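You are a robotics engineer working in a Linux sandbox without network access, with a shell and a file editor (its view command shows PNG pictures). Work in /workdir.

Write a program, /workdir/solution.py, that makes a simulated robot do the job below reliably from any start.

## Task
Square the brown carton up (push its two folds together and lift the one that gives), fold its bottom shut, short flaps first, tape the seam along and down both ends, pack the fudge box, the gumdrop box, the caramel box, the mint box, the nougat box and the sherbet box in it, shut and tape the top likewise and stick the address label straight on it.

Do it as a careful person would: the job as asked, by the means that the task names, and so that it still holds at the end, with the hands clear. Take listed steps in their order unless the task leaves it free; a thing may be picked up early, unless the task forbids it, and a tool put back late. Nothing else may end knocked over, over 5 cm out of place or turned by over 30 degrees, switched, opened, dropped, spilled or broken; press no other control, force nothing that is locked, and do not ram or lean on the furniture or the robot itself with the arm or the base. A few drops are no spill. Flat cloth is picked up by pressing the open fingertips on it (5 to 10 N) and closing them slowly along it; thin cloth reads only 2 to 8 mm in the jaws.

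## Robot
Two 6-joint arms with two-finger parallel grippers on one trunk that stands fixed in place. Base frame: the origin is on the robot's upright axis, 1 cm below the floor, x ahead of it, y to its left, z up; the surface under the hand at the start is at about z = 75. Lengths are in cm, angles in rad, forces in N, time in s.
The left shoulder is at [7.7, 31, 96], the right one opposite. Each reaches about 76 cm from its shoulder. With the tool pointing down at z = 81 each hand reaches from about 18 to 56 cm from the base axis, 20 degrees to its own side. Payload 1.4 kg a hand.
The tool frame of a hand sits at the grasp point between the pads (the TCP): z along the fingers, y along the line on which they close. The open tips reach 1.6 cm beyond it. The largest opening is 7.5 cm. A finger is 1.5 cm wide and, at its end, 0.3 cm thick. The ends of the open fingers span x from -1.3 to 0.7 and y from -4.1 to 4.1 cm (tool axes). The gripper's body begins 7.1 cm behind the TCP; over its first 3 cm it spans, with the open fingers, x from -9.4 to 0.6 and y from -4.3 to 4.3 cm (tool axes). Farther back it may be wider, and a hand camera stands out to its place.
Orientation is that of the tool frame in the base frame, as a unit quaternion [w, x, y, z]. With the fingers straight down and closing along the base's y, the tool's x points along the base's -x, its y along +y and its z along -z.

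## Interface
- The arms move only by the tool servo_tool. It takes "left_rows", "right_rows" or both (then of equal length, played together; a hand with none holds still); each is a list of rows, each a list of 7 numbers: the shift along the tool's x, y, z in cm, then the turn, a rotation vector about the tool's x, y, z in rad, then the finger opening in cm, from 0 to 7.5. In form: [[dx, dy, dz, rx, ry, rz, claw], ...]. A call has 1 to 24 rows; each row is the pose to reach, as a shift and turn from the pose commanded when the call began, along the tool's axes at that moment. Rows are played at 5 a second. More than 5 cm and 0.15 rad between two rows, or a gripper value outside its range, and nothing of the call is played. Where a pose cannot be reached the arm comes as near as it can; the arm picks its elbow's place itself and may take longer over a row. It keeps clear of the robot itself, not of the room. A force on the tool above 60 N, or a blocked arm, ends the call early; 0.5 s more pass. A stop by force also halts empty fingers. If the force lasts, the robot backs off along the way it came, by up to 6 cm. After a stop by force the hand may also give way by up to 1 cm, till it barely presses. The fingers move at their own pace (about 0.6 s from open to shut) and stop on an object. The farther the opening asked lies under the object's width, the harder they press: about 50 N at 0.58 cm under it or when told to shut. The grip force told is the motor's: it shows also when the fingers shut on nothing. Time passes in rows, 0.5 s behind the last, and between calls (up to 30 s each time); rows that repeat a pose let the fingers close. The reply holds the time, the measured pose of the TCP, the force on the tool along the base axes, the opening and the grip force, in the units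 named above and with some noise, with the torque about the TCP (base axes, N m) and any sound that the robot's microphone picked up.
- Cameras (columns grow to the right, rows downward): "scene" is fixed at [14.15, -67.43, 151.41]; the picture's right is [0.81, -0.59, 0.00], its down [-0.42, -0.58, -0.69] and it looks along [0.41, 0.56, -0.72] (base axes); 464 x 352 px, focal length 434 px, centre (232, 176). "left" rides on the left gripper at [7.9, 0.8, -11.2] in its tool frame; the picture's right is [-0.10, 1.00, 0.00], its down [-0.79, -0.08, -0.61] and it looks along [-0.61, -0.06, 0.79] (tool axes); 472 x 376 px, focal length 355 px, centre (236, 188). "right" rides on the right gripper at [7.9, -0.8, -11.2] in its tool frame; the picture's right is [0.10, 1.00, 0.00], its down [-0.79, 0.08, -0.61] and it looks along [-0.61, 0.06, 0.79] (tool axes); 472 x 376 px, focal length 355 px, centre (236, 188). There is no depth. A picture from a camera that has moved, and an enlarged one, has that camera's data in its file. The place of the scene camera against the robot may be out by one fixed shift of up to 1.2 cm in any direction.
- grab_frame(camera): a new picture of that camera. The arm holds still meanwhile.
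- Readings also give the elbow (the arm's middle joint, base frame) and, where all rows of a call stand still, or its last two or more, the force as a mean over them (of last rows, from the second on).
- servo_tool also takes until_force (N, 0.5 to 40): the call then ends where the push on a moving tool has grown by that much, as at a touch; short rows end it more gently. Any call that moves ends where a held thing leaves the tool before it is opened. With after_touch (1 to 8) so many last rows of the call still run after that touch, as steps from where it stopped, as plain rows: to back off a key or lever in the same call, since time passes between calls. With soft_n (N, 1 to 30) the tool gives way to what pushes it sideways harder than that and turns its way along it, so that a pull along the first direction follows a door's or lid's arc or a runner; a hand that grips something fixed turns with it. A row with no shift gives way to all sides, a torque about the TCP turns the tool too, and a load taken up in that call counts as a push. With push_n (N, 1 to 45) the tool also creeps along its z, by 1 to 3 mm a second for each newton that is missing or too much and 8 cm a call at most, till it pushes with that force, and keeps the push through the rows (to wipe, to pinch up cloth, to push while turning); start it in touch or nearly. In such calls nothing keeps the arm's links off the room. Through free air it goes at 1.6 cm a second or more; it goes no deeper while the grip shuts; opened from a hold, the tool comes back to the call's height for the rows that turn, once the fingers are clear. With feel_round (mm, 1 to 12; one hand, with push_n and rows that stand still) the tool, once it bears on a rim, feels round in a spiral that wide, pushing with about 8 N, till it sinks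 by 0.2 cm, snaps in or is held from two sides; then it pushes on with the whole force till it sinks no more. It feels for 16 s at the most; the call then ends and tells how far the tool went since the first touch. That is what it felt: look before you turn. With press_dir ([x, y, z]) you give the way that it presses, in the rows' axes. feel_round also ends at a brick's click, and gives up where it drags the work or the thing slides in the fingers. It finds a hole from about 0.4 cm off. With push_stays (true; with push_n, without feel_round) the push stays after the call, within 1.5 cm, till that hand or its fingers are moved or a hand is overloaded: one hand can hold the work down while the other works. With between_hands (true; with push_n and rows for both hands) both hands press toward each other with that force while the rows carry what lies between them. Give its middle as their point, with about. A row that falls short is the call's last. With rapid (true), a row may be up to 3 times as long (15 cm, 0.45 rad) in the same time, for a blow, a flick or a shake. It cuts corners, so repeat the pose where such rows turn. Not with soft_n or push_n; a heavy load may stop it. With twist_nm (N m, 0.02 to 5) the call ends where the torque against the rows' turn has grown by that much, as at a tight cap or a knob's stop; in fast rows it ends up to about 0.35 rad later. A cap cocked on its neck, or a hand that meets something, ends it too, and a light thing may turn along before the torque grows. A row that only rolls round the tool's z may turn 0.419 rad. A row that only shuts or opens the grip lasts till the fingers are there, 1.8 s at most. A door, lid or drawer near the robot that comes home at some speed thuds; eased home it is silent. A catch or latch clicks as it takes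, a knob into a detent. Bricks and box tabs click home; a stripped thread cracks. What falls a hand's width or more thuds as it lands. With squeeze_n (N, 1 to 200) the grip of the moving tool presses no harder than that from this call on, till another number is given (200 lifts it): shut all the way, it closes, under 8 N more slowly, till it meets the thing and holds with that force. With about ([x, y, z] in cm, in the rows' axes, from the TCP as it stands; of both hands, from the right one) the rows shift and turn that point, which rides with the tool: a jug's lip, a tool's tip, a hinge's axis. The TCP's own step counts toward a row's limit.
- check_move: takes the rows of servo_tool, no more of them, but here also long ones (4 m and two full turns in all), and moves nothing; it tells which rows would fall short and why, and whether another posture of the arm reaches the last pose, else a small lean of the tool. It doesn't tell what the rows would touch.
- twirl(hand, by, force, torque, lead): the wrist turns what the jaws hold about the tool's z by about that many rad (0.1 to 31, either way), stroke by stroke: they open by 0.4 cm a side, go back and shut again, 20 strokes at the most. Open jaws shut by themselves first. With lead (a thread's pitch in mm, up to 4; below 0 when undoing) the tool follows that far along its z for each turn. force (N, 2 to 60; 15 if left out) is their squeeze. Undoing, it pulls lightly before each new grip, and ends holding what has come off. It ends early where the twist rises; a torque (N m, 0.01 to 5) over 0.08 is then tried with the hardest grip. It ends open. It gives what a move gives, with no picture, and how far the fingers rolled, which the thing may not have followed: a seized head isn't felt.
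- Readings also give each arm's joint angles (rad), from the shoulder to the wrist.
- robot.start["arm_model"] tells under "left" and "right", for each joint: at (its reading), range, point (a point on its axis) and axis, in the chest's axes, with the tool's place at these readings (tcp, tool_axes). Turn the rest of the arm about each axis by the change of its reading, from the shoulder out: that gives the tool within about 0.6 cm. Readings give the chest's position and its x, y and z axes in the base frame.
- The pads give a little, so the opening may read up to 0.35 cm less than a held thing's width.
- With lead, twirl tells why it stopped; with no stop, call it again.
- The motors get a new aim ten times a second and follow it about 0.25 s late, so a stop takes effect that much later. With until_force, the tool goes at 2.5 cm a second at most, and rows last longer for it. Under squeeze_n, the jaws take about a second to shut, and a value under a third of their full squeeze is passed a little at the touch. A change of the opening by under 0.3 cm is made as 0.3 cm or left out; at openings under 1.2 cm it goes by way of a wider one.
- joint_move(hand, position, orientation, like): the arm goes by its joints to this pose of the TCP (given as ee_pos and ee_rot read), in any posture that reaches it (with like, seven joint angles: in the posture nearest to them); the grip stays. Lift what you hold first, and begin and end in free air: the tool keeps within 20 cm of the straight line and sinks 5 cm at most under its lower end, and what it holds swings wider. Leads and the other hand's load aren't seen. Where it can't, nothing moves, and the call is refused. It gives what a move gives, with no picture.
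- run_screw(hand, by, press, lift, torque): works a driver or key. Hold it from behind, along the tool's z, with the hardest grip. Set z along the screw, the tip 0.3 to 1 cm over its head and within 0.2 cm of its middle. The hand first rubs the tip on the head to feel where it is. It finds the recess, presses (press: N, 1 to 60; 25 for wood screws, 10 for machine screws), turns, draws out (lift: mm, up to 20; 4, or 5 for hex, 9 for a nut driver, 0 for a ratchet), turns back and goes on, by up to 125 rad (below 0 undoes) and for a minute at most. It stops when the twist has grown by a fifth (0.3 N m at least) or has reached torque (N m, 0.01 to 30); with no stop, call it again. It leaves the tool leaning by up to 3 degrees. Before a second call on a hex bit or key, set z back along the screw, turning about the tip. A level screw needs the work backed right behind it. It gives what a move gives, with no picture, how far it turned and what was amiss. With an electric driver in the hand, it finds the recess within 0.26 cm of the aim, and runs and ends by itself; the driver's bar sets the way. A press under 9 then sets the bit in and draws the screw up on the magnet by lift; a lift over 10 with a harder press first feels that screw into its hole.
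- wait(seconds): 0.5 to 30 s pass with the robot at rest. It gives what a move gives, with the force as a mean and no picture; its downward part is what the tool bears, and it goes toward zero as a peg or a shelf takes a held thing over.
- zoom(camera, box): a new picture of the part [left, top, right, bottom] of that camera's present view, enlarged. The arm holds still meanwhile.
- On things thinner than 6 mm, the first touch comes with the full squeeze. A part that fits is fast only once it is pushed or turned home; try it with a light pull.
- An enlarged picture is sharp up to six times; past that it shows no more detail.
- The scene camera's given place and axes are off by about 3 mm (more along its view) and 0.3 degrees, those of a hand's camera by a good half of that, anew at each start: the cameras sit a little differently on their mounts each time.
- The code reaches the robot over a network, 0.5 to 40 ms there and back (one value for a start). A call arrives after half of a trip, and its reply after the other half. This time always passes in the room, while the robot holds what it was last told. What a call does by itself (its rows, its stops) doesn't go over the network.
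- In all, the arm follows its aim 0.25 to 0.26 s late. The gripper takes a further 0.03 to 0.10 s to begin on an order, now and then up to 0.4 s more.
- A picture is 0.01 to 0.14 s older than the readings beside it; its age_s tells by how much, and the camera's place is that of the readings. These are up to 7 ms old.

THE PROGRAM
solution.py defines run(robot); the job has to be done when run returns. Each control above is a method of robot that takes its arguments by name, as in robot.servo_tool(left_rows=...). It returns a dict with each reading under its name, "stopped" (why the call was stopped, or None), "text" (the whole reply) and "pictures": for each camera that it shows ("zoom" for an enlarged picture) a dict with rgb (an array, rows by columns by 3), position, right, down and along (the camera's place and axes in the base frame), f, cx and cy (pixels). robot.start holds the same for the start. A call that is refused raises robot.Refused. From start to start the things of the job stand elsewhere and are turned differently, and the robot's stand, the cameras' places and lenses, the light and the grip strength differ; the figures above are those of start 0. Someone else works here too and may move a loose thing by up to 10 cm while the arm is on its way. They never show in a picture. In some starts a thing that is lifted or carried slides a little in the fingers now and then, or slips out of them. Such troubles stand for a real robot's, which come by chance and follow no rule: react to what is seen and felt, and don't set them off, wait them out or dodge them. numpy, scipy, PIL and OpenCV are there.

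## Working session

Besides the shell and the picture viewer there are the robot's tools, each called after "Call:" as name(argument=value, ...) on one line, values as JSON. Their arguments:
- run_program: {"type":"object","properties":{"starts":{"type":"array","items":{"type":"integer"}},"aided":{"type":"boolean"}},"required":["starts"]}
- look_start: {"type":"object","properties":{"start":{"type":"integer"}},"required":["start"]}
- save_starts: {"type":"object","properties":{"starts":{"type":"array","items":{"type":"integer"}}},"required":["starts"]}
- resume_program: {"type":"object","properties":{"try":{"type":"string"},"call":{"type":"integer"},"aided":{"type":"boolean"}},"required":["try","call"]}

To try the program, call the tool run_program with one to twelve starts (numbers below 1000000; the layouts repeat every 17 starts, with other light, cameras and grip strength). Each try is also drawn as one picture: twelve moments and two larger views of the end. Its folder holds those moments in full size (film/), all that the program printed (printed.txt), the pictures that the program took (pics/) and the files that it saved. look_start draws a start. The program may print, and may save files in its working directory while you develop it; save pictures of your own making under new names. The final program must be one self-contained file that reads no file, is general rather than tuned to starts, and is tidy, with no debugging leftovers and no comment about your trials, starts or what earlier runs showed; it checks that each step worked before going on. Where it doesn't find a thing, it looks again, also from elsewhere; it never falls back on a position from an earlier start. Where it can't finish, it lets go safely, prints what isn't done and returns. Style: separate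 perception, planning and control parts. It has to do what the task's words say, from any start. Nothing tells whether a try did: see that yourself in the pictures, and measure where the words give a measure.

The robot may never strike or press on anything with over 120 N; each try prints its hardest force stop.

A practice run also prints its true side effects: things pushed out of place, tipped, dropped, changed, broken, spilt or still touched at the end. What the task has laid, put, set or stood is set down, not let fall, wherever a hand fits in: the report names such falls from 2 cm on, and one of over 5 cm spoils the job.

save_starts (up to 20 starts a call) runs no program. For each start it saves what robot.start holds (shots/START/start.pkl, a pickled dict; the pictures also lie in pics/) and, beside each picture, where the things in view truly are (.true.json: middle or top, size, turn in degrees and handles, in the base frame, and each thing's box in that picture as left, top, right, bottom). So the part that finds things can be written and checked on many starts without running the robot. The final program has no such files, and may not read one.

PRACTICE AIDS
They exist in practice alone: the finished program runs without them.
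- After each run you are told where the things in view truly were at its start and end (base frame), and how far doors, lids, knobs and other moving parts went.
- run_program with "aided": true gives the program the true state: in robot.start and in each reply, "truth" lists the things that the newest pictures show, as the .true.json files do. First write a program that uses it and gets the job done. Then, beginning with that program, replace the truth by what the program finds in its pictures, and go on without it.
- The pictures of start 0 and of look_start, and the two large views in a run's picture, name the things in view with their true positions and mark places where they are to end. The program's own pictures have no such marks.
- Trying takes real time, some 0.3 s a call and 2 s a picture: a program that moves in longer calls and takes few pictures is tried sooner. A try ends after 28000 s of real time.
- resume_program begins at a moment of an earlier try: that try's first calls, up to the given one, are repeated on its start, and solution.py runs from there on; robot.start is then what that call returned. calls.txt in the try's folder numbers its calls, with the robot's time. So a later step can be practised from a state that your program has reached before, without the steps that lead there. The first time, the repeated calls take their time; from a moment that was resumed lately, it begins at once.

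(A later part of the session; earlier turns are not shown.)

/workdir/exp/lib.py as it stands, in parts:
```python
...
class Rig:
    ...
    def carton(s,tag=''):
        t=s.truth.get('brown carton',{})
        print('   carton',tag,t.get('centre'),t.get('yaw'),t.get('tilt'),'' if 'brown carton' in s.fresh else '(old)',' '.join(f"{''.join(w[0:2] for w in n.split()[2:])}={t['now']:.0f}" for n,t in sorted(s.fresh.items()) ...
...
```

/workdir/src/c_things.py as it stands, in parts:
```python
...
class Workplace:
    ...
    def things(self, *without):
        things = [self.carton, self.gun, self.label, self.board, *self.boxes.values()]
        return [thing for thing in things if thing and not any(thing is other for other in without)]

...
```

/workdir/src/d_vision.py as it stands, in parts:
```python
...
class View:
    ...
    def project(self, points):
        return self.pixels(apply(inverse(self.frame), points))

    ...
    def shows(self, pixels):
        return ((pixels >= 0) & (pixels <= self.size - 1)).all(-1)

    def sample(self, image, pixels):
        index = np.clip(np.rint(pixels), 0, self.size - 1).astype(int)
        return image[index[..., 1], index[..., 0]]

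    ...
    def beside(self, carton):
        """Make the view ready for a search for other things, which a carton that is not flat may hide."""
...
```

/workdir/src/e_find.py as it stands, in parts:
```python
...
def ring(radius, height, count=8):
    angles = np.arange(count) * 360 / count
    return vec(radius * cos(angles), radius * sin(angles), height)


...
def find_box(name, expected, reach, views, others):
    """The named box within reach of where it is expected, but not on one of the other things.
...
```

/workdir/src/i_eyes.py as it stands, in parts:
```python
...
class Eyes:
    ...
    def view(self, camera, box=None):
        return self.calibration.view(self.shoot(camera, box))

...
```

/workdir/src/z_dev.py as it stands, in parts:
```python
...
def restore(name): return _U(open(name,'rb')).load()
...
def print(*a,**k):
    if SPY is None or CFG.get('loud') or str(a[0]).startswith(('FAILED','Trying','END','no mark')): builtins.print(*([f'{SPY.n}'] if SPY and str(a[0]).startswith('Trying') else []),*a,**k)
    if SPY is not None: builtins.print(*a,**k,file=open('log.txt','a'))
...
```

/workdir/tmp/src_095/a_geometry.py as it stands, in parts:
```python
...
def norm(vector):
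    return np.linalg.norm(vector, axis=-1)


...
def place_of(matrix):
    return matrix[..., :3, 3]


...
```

```bash
cd /workdir && cat dry.py tmp/dry_more.py fake.py; cat src/z_dev.py
```

```text
"""kinematic dry run with perfect perception: dry.py [layouts] (from=step)"""
from tmp.g2 import *
import S, traceback
from fake import Fake
from multiprocessing import Pool
S.lag=S.dbg=S.tc=S.tips=lambda *a,**k:""; OUT=[]; S.print=lambda *a,**k:OUT.append(' '.join(map(str,a))) if str(a[0]).startswith(('Trying','!')) else None
class V:
    def __init__(s,F): s.frame=F
Eyes.view=lambda s,cam,box=None:V(s.hands.tool(cam)@hand_camera(cam))
Eyes.still_there=lambda *a:True
def lac(s,hands=HANDS,**k):
    c=s.place.carton; v=[]
    for h in hands:
        if not s.hands.busy(h) and s.hands.load[h] is None: v+=s.glance(h,c.faces().reshape(-1,3).mean(0),(36,52),v) or OUT.append('noview') or []
    return c
Eyes.look_at_carton=lac; Eyes.look_at_rolled_carton=lambda s,c:None
def lf(s,thing,find,hands,height):
    v=[]
    for h in hands: v+=s.glance(h,thing.faces().reshape(-1,3).mean(0),np.add((18,30),height),v,steepness=30) or s.glance(h,thing.faces().reshape(-1,3).mean(0),np.add((28,45),height),v,steepness=30)
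    if not v: OUT.append('noview '+type(thing).__name__)
    return thing
Eyes.look_for=lf
Eyes.close_up=lambda *a:None
S.find_laid_label=lambda e,v:e if len(v)>1 else OUT.append('noview laid') or e
S.tape_depths=lambda c,v:np.ones(1) if len(v)>2 else OUT.append('noview tape') or np.ones(1)
exec(open('/workdir/tmp/dry_more.py').read())
_op=Hands.opening
def opening(s,h):
    fr=sys._getframe(1); n=fr.f_code.co_name
    return fr.f_locals['box'].size[1] if 'box' in fr.f_locals else 2.1 if 'gun' in n else .3 if n=='pinch' else _op(s,h)
Hands.opening=opening
def one(n):
    del OUT[:]; R=Fake(n%17); J=S.JOB=Job(R); P=workplace(n); M=[m for m in sorted(glob.glob('/workdir/runs/*/mark0.pkl')) if int(m.split('start')[1].split('/')[0])%17==n and m.split('/')[3]>'074']
    if M: K=restore(M[-1])[0]; P=K.place; J.hands.arm=K.hands.arm; OUT.append('real')
    J.place.__dict__.update(P.__dict__); J.eyes.overview=V(pose(R.start['pictures']['scene']['position'])); J.dev={}; t0=time.time(); what=''
    try:
        for h in HANDS: J.hands.travel(h,REST[h],Room(84))
        J.eyes.survey=lambda:None
        for i,(what,step) in enumerate(J.steps()): step()
    except Exception as e: OUT.append(f'FAILED {what} {e!r} '+' < '.join(f'{f.name}:{f.lineno}' for f in traceback.extract_tb(e.__traceback__)[::-1][:5])); J.hands.robot=None; del J.eyes.survey; J.eyes.overview=None; save(f'tmp/dry/fail{n}.pkl',J)
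    return f'{n} {f(J.spot) if J.spot else ""} {time.time()-t0:.0f}s '+'; '.join(dict.fromkeys(OUT)).replace('Trying again: ','~')
if __name__=='__main__':
    for o in Pool(2).imap(one,[int(a) for a in sys.argv[1:]] or range(17)): print(o,flush=True)
_ro=Taper.roller
def _roller(s):
    r=_ro(s)
    if r[0]>10: r[0]=13.5 if len(s.dev.setdefault('n',[]))%9<5 else 10
    return r
def _roller(s):
    r=_ro(s); fr=sys._getframe(1)
    if fr.f_code.co_name=='tape_first_half': r[0]=11 if 'edge' in fr.f_locals else 13.5
    return r
Taper.roller=_roller
def _cb(s):
    if not s.glance('left',np.mean([b.place for b in s.place.boxes.values()],0),(38,55),steepness=55): OUT.append('noview boxes')
Eyes.check_boxes=_cb
_hd=Worker.hold_down; _lo=Worker.lift_off
def _hold(s,h,t,*a): s.dev['held'+h]=t; _hd(s,h,t,*a)
def _lift(s,h,height):
    t=s.dev.pop('held'+h,None)
    if t is not None: s.hands.move(**{h:t})
    _lo(s,h,height)
Worker.hold_down=_hold; Worker.lift_off=_lift
_ft=Hands.fingertip
def _tip(s,h):
    fr=sys._getframe(1); L={**sys._getframe(2).f_locals,**fr.f_locals}
    return L['targets'][h] if 'targets' in L else _ft(s,h)
Hands.fingertip=_tip
"""kinematic stand-in robot"""
from S import *
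class Fake:
    class Refused(Exception): pass
    def __init__(s,n):
        s.start,T=shot(n); s.start['truth']=list(T.values()); s.r=dict(s.start); s.T={}; s.t=0
        for h in HANDS:
            w,x,y,z=s.r[h+'_ee_rot']; s.T[h]=pose(s.r[h+'_ee_pos'],Rotation.from_quat([x,y,z,w]).as_matrix())
    def jump(s,hands):
        s.T=dict(hands.order); s.r.update({k:v for k,v in hands.reading.items() if k.startswith(HANDS)})
    def __getattr__(s,n):
        def f(**k):
            for h in HANDS:
                if h+'_rows' in k:
                    A=np.array(k[h+'_rows']); assert 1<=len(A)<=24; P=[np.eye(4)]+[pose(a[:3],Rotation.from_rotvec(a[3:6]).as_matrix()) for a in A]
                    for a,b in zip(P,P[1:]): assert norm(a[:3,3]-b[:3,3])<=5 and norm(turn_between(a,b))<=.15
                    T=s.T[h]=s.T[h]@P[-1]; s.r[h+'_ee_pos']=T[:3,3].tolist(); x,y,z,w=Rotation.from_matrix(T[:3,:3]).as_quat(); s.r[h+'_ee_rot']=[w,x,y,z]; s.r[h+'_finger_gap']=A[-1,6]; s.r[h+'_finger_force']=9
            s.r['pictures']={**s.start['pictures'],'zoom':s.start['pictures']['scene']}; s.r['text']=''; s.r['stopped']=None; return dict(s.r)
        return f
if __name__=='__main__':
    m={'__name__':'__main__'}; exec(open('/workdir/solution.py').read(),m); os.chdir('/workdir/tmp/dry')
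    for n in sys.argv[1:]: t=time.time(); m['run'](Fake(int(n))); print(n,round(time.time()-t,1))
# ---- development harness (not in the final build) ----
import pickle, time, traceback
np.set_printoptions(precision=2, suppress=True, linewidth=160)
class Spy:
    def __init__(s, robot):
        s.r=robot; s.start=robot.start; s.Refused=robot.Refused; s.n=0; s.truth={}; s.fresh={}; s.log=[]; s.take(robot.start); s.said=set(); s.pics=0
    def take(s, r):
        s.last=r
        if 'truth' in r: s.fresh.update({t['name']:t for t in r['truth']}); s.truth.update(s.fresh)
    def __getattr__(s, name):
        def f(**k):
            s.n+=1; r=getattr(s.r,name)(**k)
            if name in('servo_tool','wait') and 'travel' not in [f.name for f in traceback.extract_stack()]: s.fresh={}
            s.take(r)
            if name in('grab_frame','zoom'): s.pics+=1
            for l in r['text'].split('\n'):
                if not l.startswith(('left_','right_','clock','chest','left joints allow','right joints allow')) and 'times; it has' not in l and 'stops so far' not in l and l.strip() and l!='taken' and 'rip' not in l.split(): print(f'   [{s.n}]',l[:140])
            return r
        return f
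import json, os, sys
CFG=json.load(open('/workdir/dev.json'))
WALLS={'front':(0,8.65),'back':(0,-8.65),'left':(-12.2,0),'right':(12.2,0)}
def true_carton(F):
    """middle, yaw, tilt, angles from the true state"""
    g=lambda n:F.get('brown carton '+n); A={n.split()[2][0]+n.split()[3][0]:t['now'] for n,t in F.items() if 'now' in t and n.startswith('brown')}
    th=A.get('rw',A.get('lw',180-A.get('bw',np.nan))); A['rw']=th; th=90 if np.isnan(th) else th; P,Q=[],[]
    for w,(x,y) in WALLS.items():
        c=np.array([x-y*cos(th),y*sin(th),0]); t=F.get('brown carton') if w=='front' else g(w+' wall'); d=np.array([np.sign(y),0,0]) if y else np.sign(x)*np.array([cos(th),-sin(th),0])
        if t: P.append(c); Q.append(t['centre'])
        for e,s in (('bottom',-1),('top',1)):
            t=g(f'{w} {e} flap')
            if t: p=c+[0,0,s*(4.7 if x else 5.07)]; P+=[p,p+8*s*d]; Q+=[t['pivot'],np.array(t['pivot'])+8*np.array(t['axis'])]
    if len(P)<3: return None
    P,Q=np.array(P,float),np.array(Q,float); R=Rotation.align_vectors(Q-Q.mean(0),P-P.mean(0))[0].as_matrix()
    true_carton.R=R
    return Q.mean(0)-R@P.mean(0),wrap(bearing(R[:,0])+90,180)-90,np.degrees(np.arccos(min(1,abs(R[2,2])))),A
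def tc(tag=''):
    t=true_carton(SPY.fresh)
    if t is None: return tag+' (no truth)'
    m,yaw,tilt,A=t; m=apply(JOB.dev['G'],m); end='t' if JOB.place.carton.other_end_shut else 'b'
    return f"{tag} T({m[0]:.1f},{m[1]:.1f},{yaw+bearing(JOB.dev['G'][:3,0]):.0f}) t{tilt:.0f} c{A.get('rw',A.get('lw',0)):.0f} "+' '.join(f'{k}{v:.0f}' for k,v in sorted(A.items()) if k[1]!='w' and abs(v)>1.5 and (k[1]==end or abs(v-90)>4))
def dbg(tag='',size=50,at=None):
    v=JOB.eyes.close_up(JOB.place.carton.point(0,0,12) if at is None else at,size); cv2.imwrite(f'dbg{SPY.n:04d}.png',np.clip(np.exp(v.level)-4,0,255).astype(np.uint8)[...,::-1] if 'zoom' not in SPY.last['pictures'] else SPY.last['pictures']['zoom']['rgb'][...,::-1])
    if tag!='': print('  ',SPY.n,tc(str(tag)))
def lag(tag='',hs=HANDS):
    h=JOB.hands; R=JOB.place.carton.frame[:3,:3]; F=lambda v,n=1:' '.join(f'{x:.{n}f}' for x in v)
    print('  ',SPY.n,tag,*[f"| {k[0]} tip {F(apply(inverse(JOB.place.carton.frame),h.fingertip(k)))} lag {F((apply(h.order[k],FINGERTIP)-apply(h.read_pose(k),FINGERTIP))@R)} F {F(np.array(h.reading[k+'_contact_force'])@R,0)} g{h.opening(k):.1f}/{h.reading[k+'_finger_force']:.0f}" for k in hs])
def _wrap(cls,name,after):
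    f=getattr(cls,name)
    def g(s,*a,**k):
        r=f(s,*a,**k); after(s,r,*a); return r
    setattr(cls,name,g)
def _seen(s,c,*a):
    if CFG.get('v',1) and 'G' in JOB.dev: print(f"  {SPY.n} see({c.x:.1f},{c.y:.1f},{c.yaw:.0f}) c{c.corner:.0f} "+' '.join(f'{n}{getattr(c,n):.0f}' for n in FLAPS if abs(getattr(c,n))>1.5),tc('|'))
_wrap(Eyes,'look_at_carton',_seen)
SHOTS=[]
_wrap(Eyes,'shoot',lambda s,r,*a:SHOTS.append(r))
def _logged(name):
    f=getattr(Eyes,name)
    def g(s,*a,**k):
        import copy
        del SHOTS[:]; before=copy.deepcopy(s.place); r=None
        try: r=f(s,*a,**k); return r
        finally:
            if SPY: save(f'look{SPY.n:04d}.pkl',dict(name=name,before=before,a=a,k=k,shots=SHOTS,r=r,truth=SPY.fresh,cal=s.calibration,G=JOB.dev.get('G')))
    setattr(Eyes,name,g)
for _n in ('look_at_carton','look_at_box','look_at_gun','look_at_label','look_at_laid_label','look_at_tape'): _logged(_n)
def _surveyed(s,r):
    t=SPY.truth.get('brown carton'); c=s.place.carton; JOB.dev['gun0']=SPY.truth.get('red tape gun')
    if t: m=apply(pose(t['centre'])@rot_z(t['yaw']),[8.5,0,0]); m[2]=t['foot_top_z'][0]; JOB.dev['G']=c.frame@inverse(pose(m)@rot_z(t['yaw']))
_wrap(Eyes,'survey',_surveyed)
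class _P(pickle.Pickler):
    def persistent_id(s,o):
        if isinstance(o,Spy): return 'SPY'
        if isinstance(o,type) and globals().get(o.__name__) is o: return o.__name__
class _U(pickle.Unpickler):
    def persistent_load(s,p): return globals()[p]
def save(name,o): _P(open(name,'wb')).dump(o)
def restore(name): return _U(open(name,'rb')).load()
SPY=None
import builtins
def print(*a,**k):
    if SPY is None or CFG.get('loud') or str(a[0]).startswith(('FAILED','Trying','END','no mark')): builtins.print(*([f'{SPY.n}'] if SPY and str(a[0]).startswith('Trying') else []),*a,**k)
    if SPY is not None: builtins.print(*a,**k,file=open('log.txt','a'))
def summary():
    T=SPY.truth; J=JOB; dbg('',40); t=true_carton(SPY.fresh) or true_carton(T); l=T['address label']; g=T.get('red tape gun'); g0=J.dev.get('gun0')
    print('END',tc(),'label',np.round(apply(inverse(pose(t[0])@rot_z(t[1])),l['centre']),1),'%.1f'%wrap(l['yaw']+90-t[1],180),l['foot_top_z'],'gun',g0 and (np.subtract(g['centre'],g0['centre']).round(1),g['yaw']-g0['yaw']))
def gun_in_hand(tag):
    J=JOB; h=J.hands; dbg('',50,h.tool('right')[:3,3]-8*UP); t=SPY.fresh.get('red tape gun')
    if t and 'handles' in t:
        F=inverse(h.tool('right')@inverse(J.grasp))@J.dev['G']; print('  ',SPY.n,tag,'gun centre',(apply(F,t['centre'])-[15.35,1.69,0]).round(1),'handle',apply(F,t['handles'][0]).round(1),'roller',J.roller().round(1),tc())
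def _around(cls,name,before=None,after=None):
    f=getattr(cls,name)
    def g(s,*a,**k):
        on=SPY is not None and 'G' in JOB.dev
        if on and before: before(s,*a)
        r=f(s,*a,**k)
        if on and after: after(s,r,*a)
        return r
    setattr(cls,name,g)
_around(Taper,'tape_first_half',lambda s:gun_in_hand('start'),lambda s,r:gun_in_hand('half'))
_around(Taper,'tape_second_half',None,lambda s,r:gun_in_hand('end'))
_around(Taper,'roll',None,lambda s,r,*st:print('     ',SPY.n,np.round(st[-1],1),s.roller().round(1)))
_mv=Hands.move
def _move(s,*a,**k):
    who=sys._getframe(1); tag=f'{who.f_code.co_name}:{who.f_lineno-who.f_code.co_firstlineno}'
    if SPY is not None and who.f_code.co_name in CFG.get('split',[]):
        hs=[h for h in HANDS if h in k]
        for i in range(len(np.reshape(k[hs[0]],(-1,4,4)))):
            _mv(s,*a,**{**k,**{h:np.reshape(k[h],(-1,4,4))[i] for h in hs}}); lag(f'. {tag}/{i}',hs); dbg('   =')
            with contextlib.suppress(Exception): print('        ',tips())
        return
    try: return _mv(s,*a,**k)
    finally:
        if SPY is not None and 'G' in JOB.dev and who.f_code.co_name!='roll':
            lag('. '+tag,[h for h in HANDS if h in k or s.busy(h)])
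            if {f.name for f in traceback.extract_stack()}&set(CFG.get('trace',[])): dbg('   =')
Hands.move=_move
PLAYS=[]
def _travelled(s,r,h,*a):
    if s.load[h] is None: PLAYS.append((h,s.ordered_joints(h),s.ideal[h].solve(s.sent[h])[0],s.joints(h))); save('plays.pkl',PLAYS)
_around(Hands,'travel',None,_travelled)
_around(Hands,'grip',None,lambda s,r,*a:a and print('  ',SPY.n,'gripped',[(s.opening(h),s.reading[h+'_finger_force']) for h in HANDS]))
_around(Hands,'aim_anew',lambda s,h,o:print('  ',SPY.n,'sync',h,place_of(s.order[h]-s.read_pose(h)).round(1)))
def _lab(s,l,*a):
    t=SPY.fresh.get('address label'); print('  ',SPY.n,'label (%.1f,%.1f,%.1f) b%.0f'%(l.x,l.y,l.yaw,l.bent),t and (apply(JOB.dev['G'],t['centre']).round(1),t['yaw']+90,t['foot_top_z']))
_around(Eyes,'look_at_laid_label',None,_lab); _around(Eyes,'look_at_label',None,_lab)
def _box(s,b,n):
    t=SPY.fresh.get(n+' box'); print('  ',SPY.n,n,'(%.1f,%.1f,%.0f)'%(b.x,b.y,b.yaw),b.size.round(1),t and ((place_of(b.middle)-apply(JOB.dev['G'],t['centre'])).round(1),round(wrap(b.yaw-t['yaw']-90,180)),t['size']))
_around(Eyes,'look_at_box',None,_box)
def _packed(s,r,n):
    c=true_carton(SPY.fresh)
    if c: print('  ',SPY.n,'in:',*[f"{k[0]}{np.round(apply(inverse(pose(c[0])@rot_z(c[1])),t['centre']),1)}{wrap(t['yaw']+90-c[1],180):.0f}/{t['tilt']}" for k in BOXES for t in [SPY.fresh.get(k+' box')] if t and k not in s.place.boxes])
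_around(Packer,'pack',None,_packed)
def run(robot):
    global SPY,JOB
    SPY=Spy(robot); first=0; key=lambda r:[r['clock'],r['left_ee_pos'],r['right_ee_pos']]
    if robot.start['clock']>0:
        import glob
        for f in sorted(glob.glob('/workdir/runs/*/mark*.json'))[::-1]:
            k=json.load(open(f))
            if abs(k[0]-robot.start['clock'])<4 and np.allclose(k[1:],key(robot.start)[1:],atol=.5): break
        else: print('no mark',key(robot.start)); return
        JOB,first,SPY.n,T=restore(f[:-4]+'pkl'); SPY.truth={**T,**SPY.truth}; N=Job(SPY)
        JOB.hands.__dict__.setdefault('sent',dict(JOB.hands.order))
        for a,b in ((JOB,N),(JOB.hands,N.hands),(JOB.eyes,N.eyes),(JOB.place,N.place)): a.__dict__.update({**b.__dict__,**a.__dict__})
    else: JOB=Job(SPY); JOB.dev={}
    for i,(what,step) in enumerate(JOB.steps()):
        if i<first: continue
        t0=time.process_time()
        try: step()
        except Exception as e:
            print('FAILED',what,SPY.n,repr(e),' < '.join(f'{f.name}:{f.lineno}' for f in traceback.extract_tb(e.__traceback__)[::-1][:5])); save('fail.pkl',JOB)
            if 'G' in JOB.dev: dbg('end')
            return
        print(f'#{i} {what[:14]} @{SPY.n} {time.process_time()-t0:.0f}s'); save(f'mark{i}.pkl',(JOB,i+1,SPY.n,SPY.truth)); json.dump(key(JOB.hands.reading),open(f'mark{i}.json','w'))
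        if i>=CFG.get('until',99): return
    if 'G' in JOB.dev: summary()


def tips():
    t=true_carton(SPY.fresh); h=JOB.hands
    return ' '.join(str(np.round(h.fingertip(k)[2]-JOB.place.table,1)) for k in HANDS)+' z%.1f'%(apply(JOB.dev['G'],t[0])[2]-JOB.place.table)+' inK '+' '.join(str(np.round(true_carton.R.T@(apply(inverse(JOB.dev['G']),h.fingertip(k))-t[0]),1)) for k in HANDS)
```

```bash
cd /workdir && export PYTHONPATH=$PYTHONPATH:. OMP_NUM_THREADS=1 OPENBLAS_NUM_THREADS=1; cat tmp/bv.py; cat tmp/lb2.py; python3 tmp/bv.py runs/100_start112/look0230.pkl; ./show Calibration | sed -n 1,45p; cat src/b_arm.py | sed -n 1,75p
```

```text
"""show what find_box sees in a saved look: bv.py look.pkl [stage]"""
from S import *
import S,sys
d=restore(sys.argv[1]); n=d['a'][0]; P=d['before']; box=P.boxes[n]; t=d['truth'].get(n+' box'); print(box, t and (apply(d['G'],t['centre']),t['yaw']+90,t['tilt']))
ag=S.agreement; T=[]
def a(th,s):
    r=ag(th,s); v=s.view; im=np.clip(np.exp(v.level)-4,0,255).astype(np.uint8)[...,::-1].copy(); lk=np.dstack([(127+127*s.likeness).astype(np.uint8)]*3).copy()
    for f in th.faces(): cv2.polylines(lk,[np.rint(v.project(f)).astype(np.int32)],True,(0,0,255),1)
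    c=v.project(place_of(th.middle)); h=8*v.focal/norm(place_of(v.frame)-th.place); M=np.array([[80/h,0,80-c[0]*80/h],[0,80/h,80-c[1]*80/h]])
    o=np.vstack([cv2.warpAffine(x,M,(160,160)) for x in (im,lk)]); cv2.putText(o,'%.2f %.2f'%r,(3,175),0,.45,(0,255,0)); T.append(o); return r
S.agreement=a; hv=[]; k=0
for sh in d['shots']:
    v=d['cal'].view(sh)
    if sh.camera!='scene': hv.append(v); continue
    b=find_box(n,box,(4,13,26)[k],[w.beside(P.carton) for w in hv+[v]],P.things(box)); k+=1; print(b,len(T))
    if b: break
cv2.imwrite('tmp/m.png',np.hstack(T[:8]))
"""replay box looks with the present code; prints the bad ones: lb2.py RUN.."""
from S import *
import S,glob,sys
from multiprocessing import Pool
def one(p):
    d=restore(p)
    if d['name']!='look_at_box': return
    n=d['a'][0]; t=d['truth'].get(n+' box')
    if not t or t['tilt']>5 or t['centre'][2]<70: return
    P=d['before']; box=P.boxes[n]; shots=d['shots']; k=0; b=None; hv=[]; sc=[]
    fs=S.fit_seed
    def f(*a):
        r=fs(*a); sc.append(round(float(r[1]),2)); return r
    S.fit_seed=f
    for sh in shots:
        v=d['cal'].view(sh)
        if sh.camera!='scene': hv.append(v); continue
        b=find_box(n,box,(4,13,26)[k],[w.beside(P.carton) for w in hv+[v]],P.things(box)); k+=1
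        if b: break
    S.fit_seed=fs
    if b is None: return p,n,None,sc
    return p,n,np.r_[apply(inverse(b.middle)@d['G'],t['centre']),wrap(b.yaw-t['yaw']-90,180),b.size[0]/t['size'][1]-1,b.size[2]/t['size'][2]-1],sc,b.place[:2].round(),len(hv)
if __name__=='__main__':
    R=[r for r in Pool(2).map(one,sorted(sum((glob.glob(f'runs/{a}*/look*.pkl') for a in sys.argv[1:]),[]))) if r]
    E=np.array([r[2] for r in R if r[2] is not None]); print(len(R),'looks; rms',np.sqrt((E**2).mean(0)).round(2),'median',np.median(np.abs(E),0).round(2))
    for r in R:
        if r[2] is None or (np.abs(r[2])>[.7,.6,.5,7,.1,.15]).any(): print(r[0][5:-4],r[1],None if r[2] is None else r[2].round(1),*r[3:])
Box(x=np.float64(53.32914189378661), y=np.float64(9.952795273569897), table=np.float64(75.53551556870624), yaw=np.float64(-85.0756485533184), scale=np.float64(1.056771939452636), shape=(np.float64(8.0), np.float64(4.45), np.float64(2.8))) (array([52.83,  9.44, 76.94]), -88.0, 0)
None 0
None 0
None 0
# d_w_calib.py
class Calibration:
    """The errors of the arms and cameras, and how each camera shows grey and the carton's brown."""
    errors: np.ndarray = field(default_factory=lambda: np.zeros((7, 6)))
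    colours: dict = field(default_factory=dict)

    # For each arm its mount, joints and camera; then the scene camera. In cm and degrees.
    SPREAD = np.array([[1.5, 1.5, 1.5, 1, 1, 1.5], [1, 1.5, 1.5, 3, 3, 3], [0.2] * 6] * 2
                      + [[0.8, 0.8, 0.8, 0.3, 0.3, 0.3]])

    def arm(self, hand):
        return Arm(hand, *self.errors[3 * HANDS.index(hand):][:2])

    def camera(self, shot):
        if shot.camera == 'scene':
            picture = shot.picture
            axes = np.c_[picture['right'], picture['down'], picture['along']]
            return pose(picture['position'], axes) @ twist(self.errors[6])
        hand = shot.camera
        return self.arm(hand).tool(shot.joints[hand]) @ hand_camera(hand) @ twist(self.errors[3 * HANDS.index(hand) + 2])

    def view(self, shot):
        view = View(shot.picture, self.camera(shot))
        unlearnt = np.median(view.tint, (0, 1)), view.brown, view.table_light
        view.grey, view.brown, view.table_light = self.colours.get(shot.camera, unlearnt)
        view.tint -= view.grey
        coarse = view.lattice(4)
        mask = beyond_outline(apply(inverse(view.frame), PEDESTAL.faces()), view.rays(coarse.reshape(-1, 2))) < 0.015
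        mask = cv2.resize(mask.reshape(coarse.shape[:2]).astype(np.uint8), view.size.tolist())
        if shot.camera in HANDS:
            mask[int(0.8 * view.size[1]):] = 1
            for side in (-1, 1):
                finger = (FINGER_OUTLINE + [0, shot.gaps[shot.camera] / 2, 0]) * [1, side, 1]
                pixels = view.pixels(apply(inverse(hand_camera(shot.camera)), finger))
                cv2.fillConvexPoly(mask, cv2.convexHull(pixels.astype(np.int32)), 1)
            mask = cv2.dilate(mask, np.ones((11, 11)))
        view.hidden = mask > 0
        for hand in HANDS:
            middles, radii = self.arm(hand).balls(shot.joints[hand], shot.gaps[hand], shot.loads[hand])
            count = len(radii) - (len(HAND_BALLS) + 2 * len(FINGER_BALLS)) * (hand == shot.camera)
            foot = place_of(self.arm(hand).base) + np.outer([-5, 0, 5], UP)
            view.hide(np.vstack([foot, middles[:count]]), np.r_[[4.5] * 3, radii[:count]] + 1.2)
        return view

    def learn_colours(self, shots, carton):
# =============================================================================================
# Model of the arms
# =============================================================================================

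HANDS = ('left', 'right')
OTHER = {'left': 'right', 'right': 'left'}
SIDE = {'left': -1, 'right': 1}
JOINT_RANGE = np.array([[-2.58, -1.535, 0.035, -1.535, -1.535, -2.059],
                        [2.58, 2.059, 3.054, 1.535, 1.535, 2.059]])
STIFFNESS = np.array([8000, 8000, 8000, 1000, 1000, 1000.])     # N cm per rad
FRICTION = np.radians([0.24, 0.1, 0.55, 0.45, 0.37, 0.36])      # how far a moving joint trails its aim
LOAD_FRICTION = np.radians([0, 0.015, 0, 0, 0, 0])              # and how much more for each cm of reach
UPPER_ARM, FOREARM, WRIST_LINK, ELBOW_SET = 26.4, 25.22, 7.4, 0.24
WRIST_TO_TOOL = np.array([4.4, 0, 16.62])
FINGERTIP = np.array([-0.3, 0, 1.6])
OPEN = 7.5
GENTLE = 3          # a squeeze that carries a box of sweets and leaves no dent
ASIDE = {hand: np.array([-1.1 * SIDE[hand], -0.4, 1.8, 1.1, 0, 0]) for hand in HANDS}
REST = {hand: np.array([-2.05 * SIDE[hand], -0.5, 1.95, 1.1, 0, 0]) for hand in HANDS}
PEDESTAL = Block(shift(2, 0, 85), np.array([15.3, 50, 4]))
TRUNK = Block(shift(-5.5, 0, 135), np.array([4, 4, 45]))

# Balls (x, y, z, radius) in the tool frame that cover the hand and one shut finger.
HAND_BALLS = np.array([[-4.4, 0, -14.5, 3.3], [-4.4, 0, -11.5, 3.3], [-7, 2.6, -8.8, 2.6],
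                       [-7, -2.6, -8.8, 2.6], [-1.8, 2.6, -8.8, 2.6], [-1.8, -2.6, -8.8, 2.6],
                       *([out, 0, -12.2, 1.4] for out in (0.5, 2, 3.5, 5, 6.5)), [8.3, 0, -11.7, 2.2]])
FINGER_BALLS = np.array([[-4.5, 1, -5.3, 2], [-1.7, 1, -4, 2], [-1, 0.8, -2, 1.5],
                         [-0.5, 0.5, -0.3, 1], [-0.3, 0.3, 1, 0.7]])
LINK_RADIUS = 3.8


def joint_margin(joints):
    return np.minimum(joints - JOINT_RANGE[0], JOINT_RANGE[1] - joints).min(-1)


def fingertip_at(point, attitude):
    """Tool pose that has the fingertip at the point."""
    return pose(point, attitude[..., :3, :3]) @ pose(-FINGERTIP)


def tip_grip(attitude, way):
    """Above 0 if a fingertip that presses this way touches with its rubber end."""
    edge, side, end = np.moveaxis(unit(way) @ attitude[..., :3, :3], -1, 0)
    return np.where(end > 0, 1 - np.hypot(edge / np.where(edge > 0, 0.64, 0.45), side / 0.9), -1)


def tip_glide(attitude, way):
    """Above 0 if it touches with its smooth outside, or its smooth edge on the camera's side."""
    edge, side, end = np.moveaxis(unit(way) @ attitude[..., :3, :3], -1, 0)
    return np.minimum(np.maximum(edge - 0.78, np.abs(side) - 0.92), end - 0.22)


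def tip_lead(attitude, way):
    """Above 0 if it does not trail so much that the finger's flank would ride up on the thing."""
    return attitude[..., :3, 2] @ unit(way) + 0.15


def hand_camera(hand):
    """The camera's pose in the tool frame."""
    along, right = unit([-0.61, 0.06 * SIDE[hand], 0.79]), unit([0.1 * SIDE[hand], 1, 0])
    right = unit(right - along * (along @ right))
    return pose([7.9, -0.8 * SIDE[hand], -11.2], np.c_[right, np.cross(along, right), along])


class Arm:
    """Kinematics of one arm, given the errors of its mount and of its joint readings."""

    def __init__(self, hand, mount_error=np.zeros(6), joint_error=np.zeros(6)):
        self.base = shift(6, -30 * SIDE[hand], 96) @ twist(mount_error)
        self.joint_error = np.radians(joint_error)

    def chain(self, joints):
        """Tool pose, and the points shoulder, elbow, wrist, hand root and wrist motor."""
        q = np.moveaxis(joints + self.joint_error, -1, 0)
        swing = self.base[:3, :3] @ spin(2, q[0])Traceback (most recent call last):
  File "/workdir/tmp/bv.py", line 17, in <module>
    cv2.imwrite('tmp/m.png',np.hstack(T[:8]))
                            ~~~~~~~~~^^^^^^^
    return _nx.concatenate(arrs, 1, dtype=dtype, casting=casting)
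           ~~~~~~~~~~~~~~~^^^^^^^^^^^^^^^^^^^^^^^^^^^^^^^^^^^^^^^
ValueError: need at least one array to concatenate
```

View /workdir/tmp/m.png

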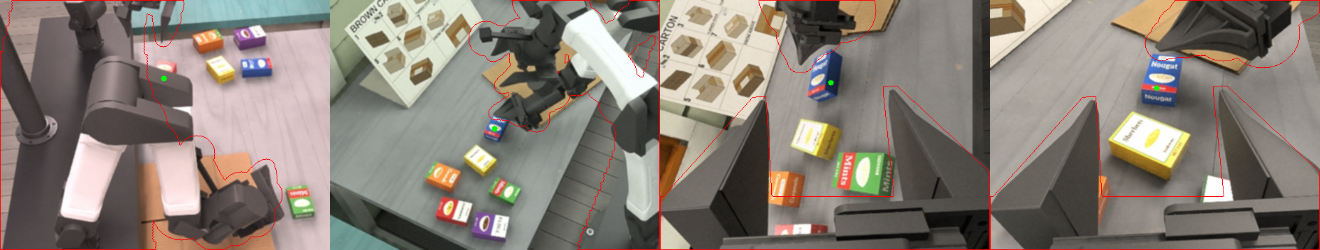

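```bash
cd /workdir && export PYTHONPATH=$PYTHONPATH:. OMP_NUM_THREADS=1 OPENBLAS_NUM_THREADS=1; cat > tmp/bv2.py <<'E'
from S import *
import S,sys
d=restore(sys.argv[1]); n=d['a'][0]; P=d['before']; box=P.boxes[n]
bc=S.best_contrast
def b(*a):
    r=bc(*a); print('seed',r[0].place.round(1),round(r[1],2)); return r
S.best_contrast=b
print([(k,v.place[:2].round(1)) for k,v in P.boxes.items()], P.carton.place, P.carton.yaw,[sh.camera for sh in d['shots']])
hv=[];k=0
for sh in d['shots']:
    v=d['cal'].view(sh); px=v.project(place_of(box.middle)+ring(1.5,1.4)); t=v.sample(v.tint,px); print(sh.camera,np.degrees(np.arctan2(t[:,1],t[:,0])).round(),norm(t).round(2),v.sample(v.hidden,px).sum(),v.shows(px).sum())
    if sh.camera!='scene': hv.append(v); continue
    print(find_box(n,box,(4,13,26)[k],[w.beside(P.carton) for w in hv+[v]],P.things(box))); k+=1
E
python3 tmp/bv2.py runs/100_start112/look0230.pkl; sed -n 76,138p src/b_arm.py | head -40
```

```text
[('fudge', array([41., 38.])), ('nougat', array([53.3, 10. ])), ('sherbet', array([52.2, 21.8])), ('caramel', array([59. , 30.5])), ('mint', array([42.5, 27.5])), ('gumdrop', array([51.5, 38. ]))] [ 45.4  -19.63  75.54] -115.26764720566732 ['scene', 'left', 'left', 'scene', 'left', 'left', 'scene']
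scene [131. 101. -66. -69. 133. 121. 116. 133.] [0.65 0.09 0.06 0.21 0.77 0.25 0.19 0.72] 2 8
seed [51.3  8.  75.5] 0.48
None
left [ 148. -119.  144.  113.  123.  124.  122.  128.] [0.04 0.03 0.04 0.09 0.49 0.62 0.41 0.65] 0 8
left [123. 127. 177. -74. 120. 125. 124. 133.] [0.46 0.6  0.04 0.11 0.15 0.62 0.44 0.8 ] 0 8
scene [125.  99. -68. -70. 129. 123. 116. 133.] [0.49 0.08 0.08 0.21 0.6  0.35 0.15 0.66] 2 8
seed [52.3  5.  75.5] 0.54
None
left [-79. -35.  95. -69. -43. -94.  47.   6.] [0.03 0.02 0.1  0.02 0.02 0.03 0.01 0.01] 8 8
left [131. 171. -76. -71. 138. 111. -36. 117.] [0.78 0.03 0.12 0.24 1.02 0.11 0.03 0.38] 4 8
scene [122. 106. -66. -68. 128. 123. 115. 126.] [0.45 0.12 0.06 0.16 0.62 0.39 0.18 0.46] 2 8
seed [52.3  5.  75.5] 0.46
None
        shoulder = place_of(self.base) + 2 * swing[..., 0]
        elbow = shoulder + UPPER_ARM * (swing @ spin(1, q[1]))[..., 2]
        wrist = elbow + FOREARM * (swing @ spin(1, q[1] + q[2] - ELBOW_SET))[..., 2]
        link = swing @ spin(1, q[1] + q[2] + q[3])
        root = wrist + WRIST_LINK * link[..., 2]
        axes = link @ spin(0, q[4]) @ spin(2, q[5])
        return pose(root + axes @ WRIST_TO_TOOL, axes), (shoulder, elbow, wrist, root, root - 6.5 * link[..., 0])

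    def tool(self, joints):
        return self.chain(joints)[0]

    def solve(self, tool):
        """Joint readings for a tool pose, and the margin to their limits (below 0: out of reach)."""
        local = inverse(self.base) @ tool
        root = apply(local, -WRIST_TO_TOOL)
        swing = np.arctan2(root[..., 1], root[..., 0])
        axes = spin(2, -swing) @ local[..., :3, :3]
        pitch = np.arctan2(axes[..., 0, 2], axes[..., 2, 2]) % (2 * np.pi)
        out = norm(root[..., :2]) - 2 - WRIST_LINK * np.sin(pitch)
        up = root[..., 2] - WRIST_LINK * np.cos(pitch)
        span = np.hypot(out, up)
        bend = np.arccos(np.clip((span ** 2 - UPPER_ARM ** 2 - FOREARM ** 2) / (2 * UPPER_ARM * FOREARM), -1, 1))
        lean = np.arctan2(out, up) - np.arctan2(FOREARM * np.sin(bend), UPPER_ARM + FOREARM * np.cos(bend))
        joints = np.stack([swing, lean, bend + ELBOW_SET, pitch - lean - bend - ELBOW_SET,
                           -np.arcsin(np.clip(axes[..., 1, 2], -1, 1)),
                           np.arctan2(axes[..., 1, 0], axes[..., 1, 1])], -1) - self.joint_error
        return joints, np.minimum(joint_margin(joints), (UPPER_ARM + FOREARM - span) / 10)

    def balls(self, joints, gap, load=None):
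        """Middles and radii of balls that cover the load, arm and hand; the fingertips come last."""
        tool, (shoulder, elbow, wrist, root, motor) = self.chain(joints)
        parts = np.linspace(0.2, 1, 5)
        links = np.stack([shoulder + part * (elbow - shoulder) for part in parts[1:]]
                         + [elbow + part * (wrist - elbow) for part in parts] + [root, motor], -2)
        finger = FINGER_BALLS + [0, gap / 2, 0, 0]
        fingers = np.stack([finger, finger * [1, -1, 1, 1]], 1).reshape(-1, 4)
        local = np.vstack(([] if load is None else [load]) + [HAND_BALLS, fingers])
        return (np.concatenate([links, apply(tool, local[:, :3])], -2),
                np.r_[np.full(links.shape[-2] - 2, LINK_RADIUS), 3.4, 3.4, local[:, 3]])
```

```bash
cd /workdir && for d in runs/09[4-9]_* runs/100_*; do [ -f $d/log.txt ] || continue; awk -v d=$(basename $d) '/^#/{s=substr($1,2)+1} /left the tool|thud/{ if (n<6) print d, "step" s, substr($0,1,110); n++}' $d/log.txt; done | grep -v "step3 " | grep -v Trying | cut -c1-130 | head -60
```

```text
094_start1 step2    [141] stopped in row 5 (right hand): the held thing left the tool; the commanded pose is now the measured o
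094_start1 step2    [181] stopped in row 4 (right hand): the held thing left the tool; the commanded pose is now the measured o
094_start1 step2    [206] stopped in row 5 (right hand): the held thing left the tool; the commanded pose is now the measured o
094_start13 step14    [572] stopped in row 5 (left hand): the held thing left the tool; the commanded pose is now the measured on
094_start6 step2    [202] stopped in row 4 (left hand): the held thing left the tool; the commanded pose is now the measured on
094_start6 step7    [486] heard: thud
094_start6 step7    [486] stopped in row 19 (right hand): the held thing left the tool; the commanded pose is now the measured 
094_start7 step2    [128] stopped in row 4 (left hand): the held thing left the tool; the commanded pose is now the measured on
094_start7 step2    [152] stopped in row 4 (left hand): the held thing left the tool; the commanded pose is now the measured on
094_start7 step2    [200] stopped in row 14 (left hand): the held thing left the tool; the commanded pose is now the measured o
094_start9 step2    [183] stopped in row 8 (left hand): the held thing left the tool; the commanded pose is now the measured on
096_start1 step2    [119] stopped in row 10 (left hand): the held thing left the tool; the commanded pose is now the measured o
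100_start104 step15    [637] stopped in row 21 (left hand): the held thing left the tool; the commanded pose is now the measured o
100_start105 step14    [544] stopped in row 5 (left hand): the held thing left the tool; the commanded pose is now the measured on
100_start108 step2    [139] stopped in row 6 (left hand): the held thing left the tool; the commanded pose is now the measured on
100_start108 step7    [443] stopped in row 11 (right hand): the held thing left the tool; the commanded pose is now the measured 
100_start108 step14    [610] stopped in row 6 (left hand): the held thing left the tool; the commanded pose is now the measured on
100_start111 step2    [178] stopped in row 5 (left hand): the held thing left the tool; the commanded pose is now the measured on
100_start111 step21    [934] stopped in row 5 (right hand): the held thing left the tool; the commanded pose is now the measured o
```

```bash
cd /workdir && sed -n '/^#18/,$p' runs/100_start108/log.txt | cut -c1-150 | awk '!s[$0]++' | head -30; echo; sed -n '/^#20/,$p' runs/100_start111/log.txt | cut -c1-150 | awk '!s[$0]++' | head -20; grep -i gun runs/100_start108/printed.txt | tail -3 | cut -c1-200; ls runs/100_start108 | grep -v "look\|mark\|dbg"
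```

```text
#18 fold the long  @812 9s
Trying again: there is no way to take hold of the tape gun
   836 . let_go:6 | l tip -59.4 31.4 33.9 lag -0.0 -0.0 0.0 F -2 1 2 g0.0/42
   837 . draw_back:4 | l tip -58.8 28.8 39.1 lag -0.0 0.0 0.1 F 1 -2 -4 g0.0/42
   838 . let_go:6 | r tip 34.1 -44.6 17.5 lag -0.0 0.1 0.0 F -3 1 -1 g7.5/0
   839 . draw_back:4 | r tip 32.8 -46.7 23.0 lag -0.1 0.2 -0.0 F -3 2 -3 g7.5/0
   845 . let_go:6 | l tip -58.8 28.8 39.1 lag -0.0 -0.0 0.0 F -1 -1 -2 g0.0/41
   846 . draw_back:4 | l tip -58.5 27.0 43.2 lag 0.1 -0.1 0.0 F 0 0 2 g0.0/42
   847 . let_go:6 | r tip 31.0 -33.2 25.3 lag 0.2 0.0 0.3 F 3 -0 0 g7.5/0
   848 . draw_back:4 | r tip 28.7 -33.1 30.7 lag 0.0 -0.0 0.1 F 1 0 -1 g7.5/0
   854 . let_go:6 | l tip -58.6 26.9 43.1 lag 0.0 0.0 0.0 F 1 1 -0 g0.0/41
   855 . draw_back:4 | l tip -58.7 26.9 43.1 lag 0.1 0.0 0.0 F 1 1 2 g0.0/41
   856 . let_go:6 | r tip 31.6 -41.4 15.1 lag -0.0 0.1 0.2 F 1 1 0 g7.5/0
   857 . draw_back:4 | r tip 29.4 -43.0 20.4 lag 0.1 -0.2 -0.0 F -0 1 -1 g7.5/0
   858 . let_go:6 | l tip -58.9 26.8 43.1 lag 0.2 0.1 -0.0 F 1 0 2 g0.0/41
   859 . draw_back:4 | l tip -58.9 26.8 43.1 lag 0.0 -0.0 -0.0 F 2 1 1 g0.0/41
   860 . let_go:6 | r tip 29.4 -42.9 20.5 lag 0.0 -0.1 -0.1 F 3 -0 -1 g7.5/0
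   861 . draw_back:4 | r tip 27.2 -44.6 25.8 lag 0.0 -0.1 -0.0 F 0 1 -2 g7.5/0
   872 . let_go:6 | l tip -59.4 26.7 43.1 lag 0.2 0.1 -0.0 F -0 0 1 g0.0/42
   873 . draw_back:4 | l tip -59.6 26.7 43.1 lag 0.2 0.0 0.0 F 1 -0 -0 g0.0/43
   874 . let_go:6 | r tip 27.3 -35.2 16.9 lag 0.0 0.0 0.1 F -2 -0 0 g7.5/0
   875 . draw_back:4 | r tip 25.2 -35.5 22.5 lag -0.1 -0.1 -0.0 F 0 0 -1 g7.5/0
   881 . let_go:6 | l tip -59.8 26.6 43.2 lag 0.1 0.0 -0.0 F 1 0 1 g0.0/42
   882 . draw_back:4 | l tip -59.8 26.6 43.2 lag 0.1 0.0 0.0 F 2 0 -0 g0.0/41
   883 . let_go:6 | r tip 37.4 -39.0 14.3 lag -0.0 -0.0 -0.0 F 2 1 1 g7.5/0
   884 . draw_back:4 | r tip 36.2 -41.2 19.7 lag 0.1 0.1 0.2 F -4 0 -2 g7.5/0
   890 . let_go:6 | l tip -59.9 26.6 43.1 lag 0.1 0.0 0.0 F 1 1 1 g0.0/42
   891 . draw_back:4 | l tip -60.0 26.6 43.2 lag 0.1 0.0 -0.0 F 2 -0 1 g0.0/42
   892 . let_go:6 | r tip 31.8 -29.8 25.9 lag 0.1 0.3 0.2 F 2 1 0 g7.5/0
   893 . draw_back:4 | r tip 29.6 -29.1 31.3 lag -0.1 0.0 0.2 F 2 1 0 g7.5/0

#20 stick the labe @920 5s
   929 . take_gun:10 | r tip 35.1 -42.3 6.2 lag 0.0 0.1 0.1 F -1 0 2 g7.5/0
   931 . take_gun:13 | r tip 35.1 -42.2 1.3 lag 0.1 0.1 0.1 F 2 -1 0 g7.5/0
   933 . take_gun:17 | r tip 35.2 -42.0 11.1 lag 0.6 0.9 2.6 F 5 -2 -5 g2.2/52
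   [934] stopped in row 5 (right hand): the held thing left the tool; the commanded pose is now the measured one
   935 . let_go:6 | l tip -20.6 -12.8 31.0 lag -0.0 -0.1 0.1 F -3 2 -2 g0.0/36
   936 . draw_back:4 | l tip -21.5 -13.0 34.9 lag -0.3 -0.1 0.5 F -3 3 -4 g0.0/36
Trying again: a move was cut short (stopped in row 5 (right hand): the held thing left the tool; the commanded pose is now the measured one)
   938 . let_go:6 | l tip -21.2 -13.1 34.6 lag -0.3 0.0 0.4 F -2 1 -1 g0.0/35
   939 . draw_back:4 | l tip -20.6 -13.4 34.8 lag -0.5 0.1 0.5 F -3 2 -3 g0.0/36
   940 . let_go:6 | r tip 45.8 -35.8 14.7 lag 0.0 -0.0 0.0 F -3 0 -0 g0.0/36
   941 . draw_back:4 | r tip 43.7 -38.9 19.0 lag 0.2 0.0 0.5 F -1 1 -2 g0.0/36
   942 sync right [ 0.1 -0.  -0.2]
Trying again: there is no way to take hold of the tape gun
   954 . let_go:6 | l tip -20.2 -13.4 34.2 lag -0.4 0.0 0.6 F -1 1 -2 g0.0/36
   955 . draw_back:4 | l tip -19.5 -13.7 34.6 lag -0.6 0.1 0.5 F -1 1 -1 g0.0/36
   956 . let_go:6 | r tip 33.6 -52.2 31.8 lag 0.1 0.0 0.4 F 1 0 2 g7.5/0
   957 . draw_back:4 | r tip 33.1 -53.5 33.4 lag -0.2 0.0 0.1 F 2 -1 1 g7.5/0
   963 . let_go:6 | l tip -19.1 -13.7 34.2 lag -0.4 0.0 0.4 F -3 1 -2 g0.0/36
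   964 . draw_back:4 | l tip -18.4 -13.9 33.8 lag -0.6 0.1 0.4 F -3 2 -3 g0.0/36
1164 Trying again: there is no way to take hold of the tape gun
1168 Trying again: there is no way to take hold of the tape gun
FAILED tape the top 1177 NoWay('there is no way to take hold of the tape gun') best_of:1137 < plan_gun_grasp:1278 < take_gun:2416 < <lambda>:2440 < <lambda>:2192
calls.txt
fail.pkl
film
film.png
log.txt
pics
plays.pkl
printed.txt
solution.py
```

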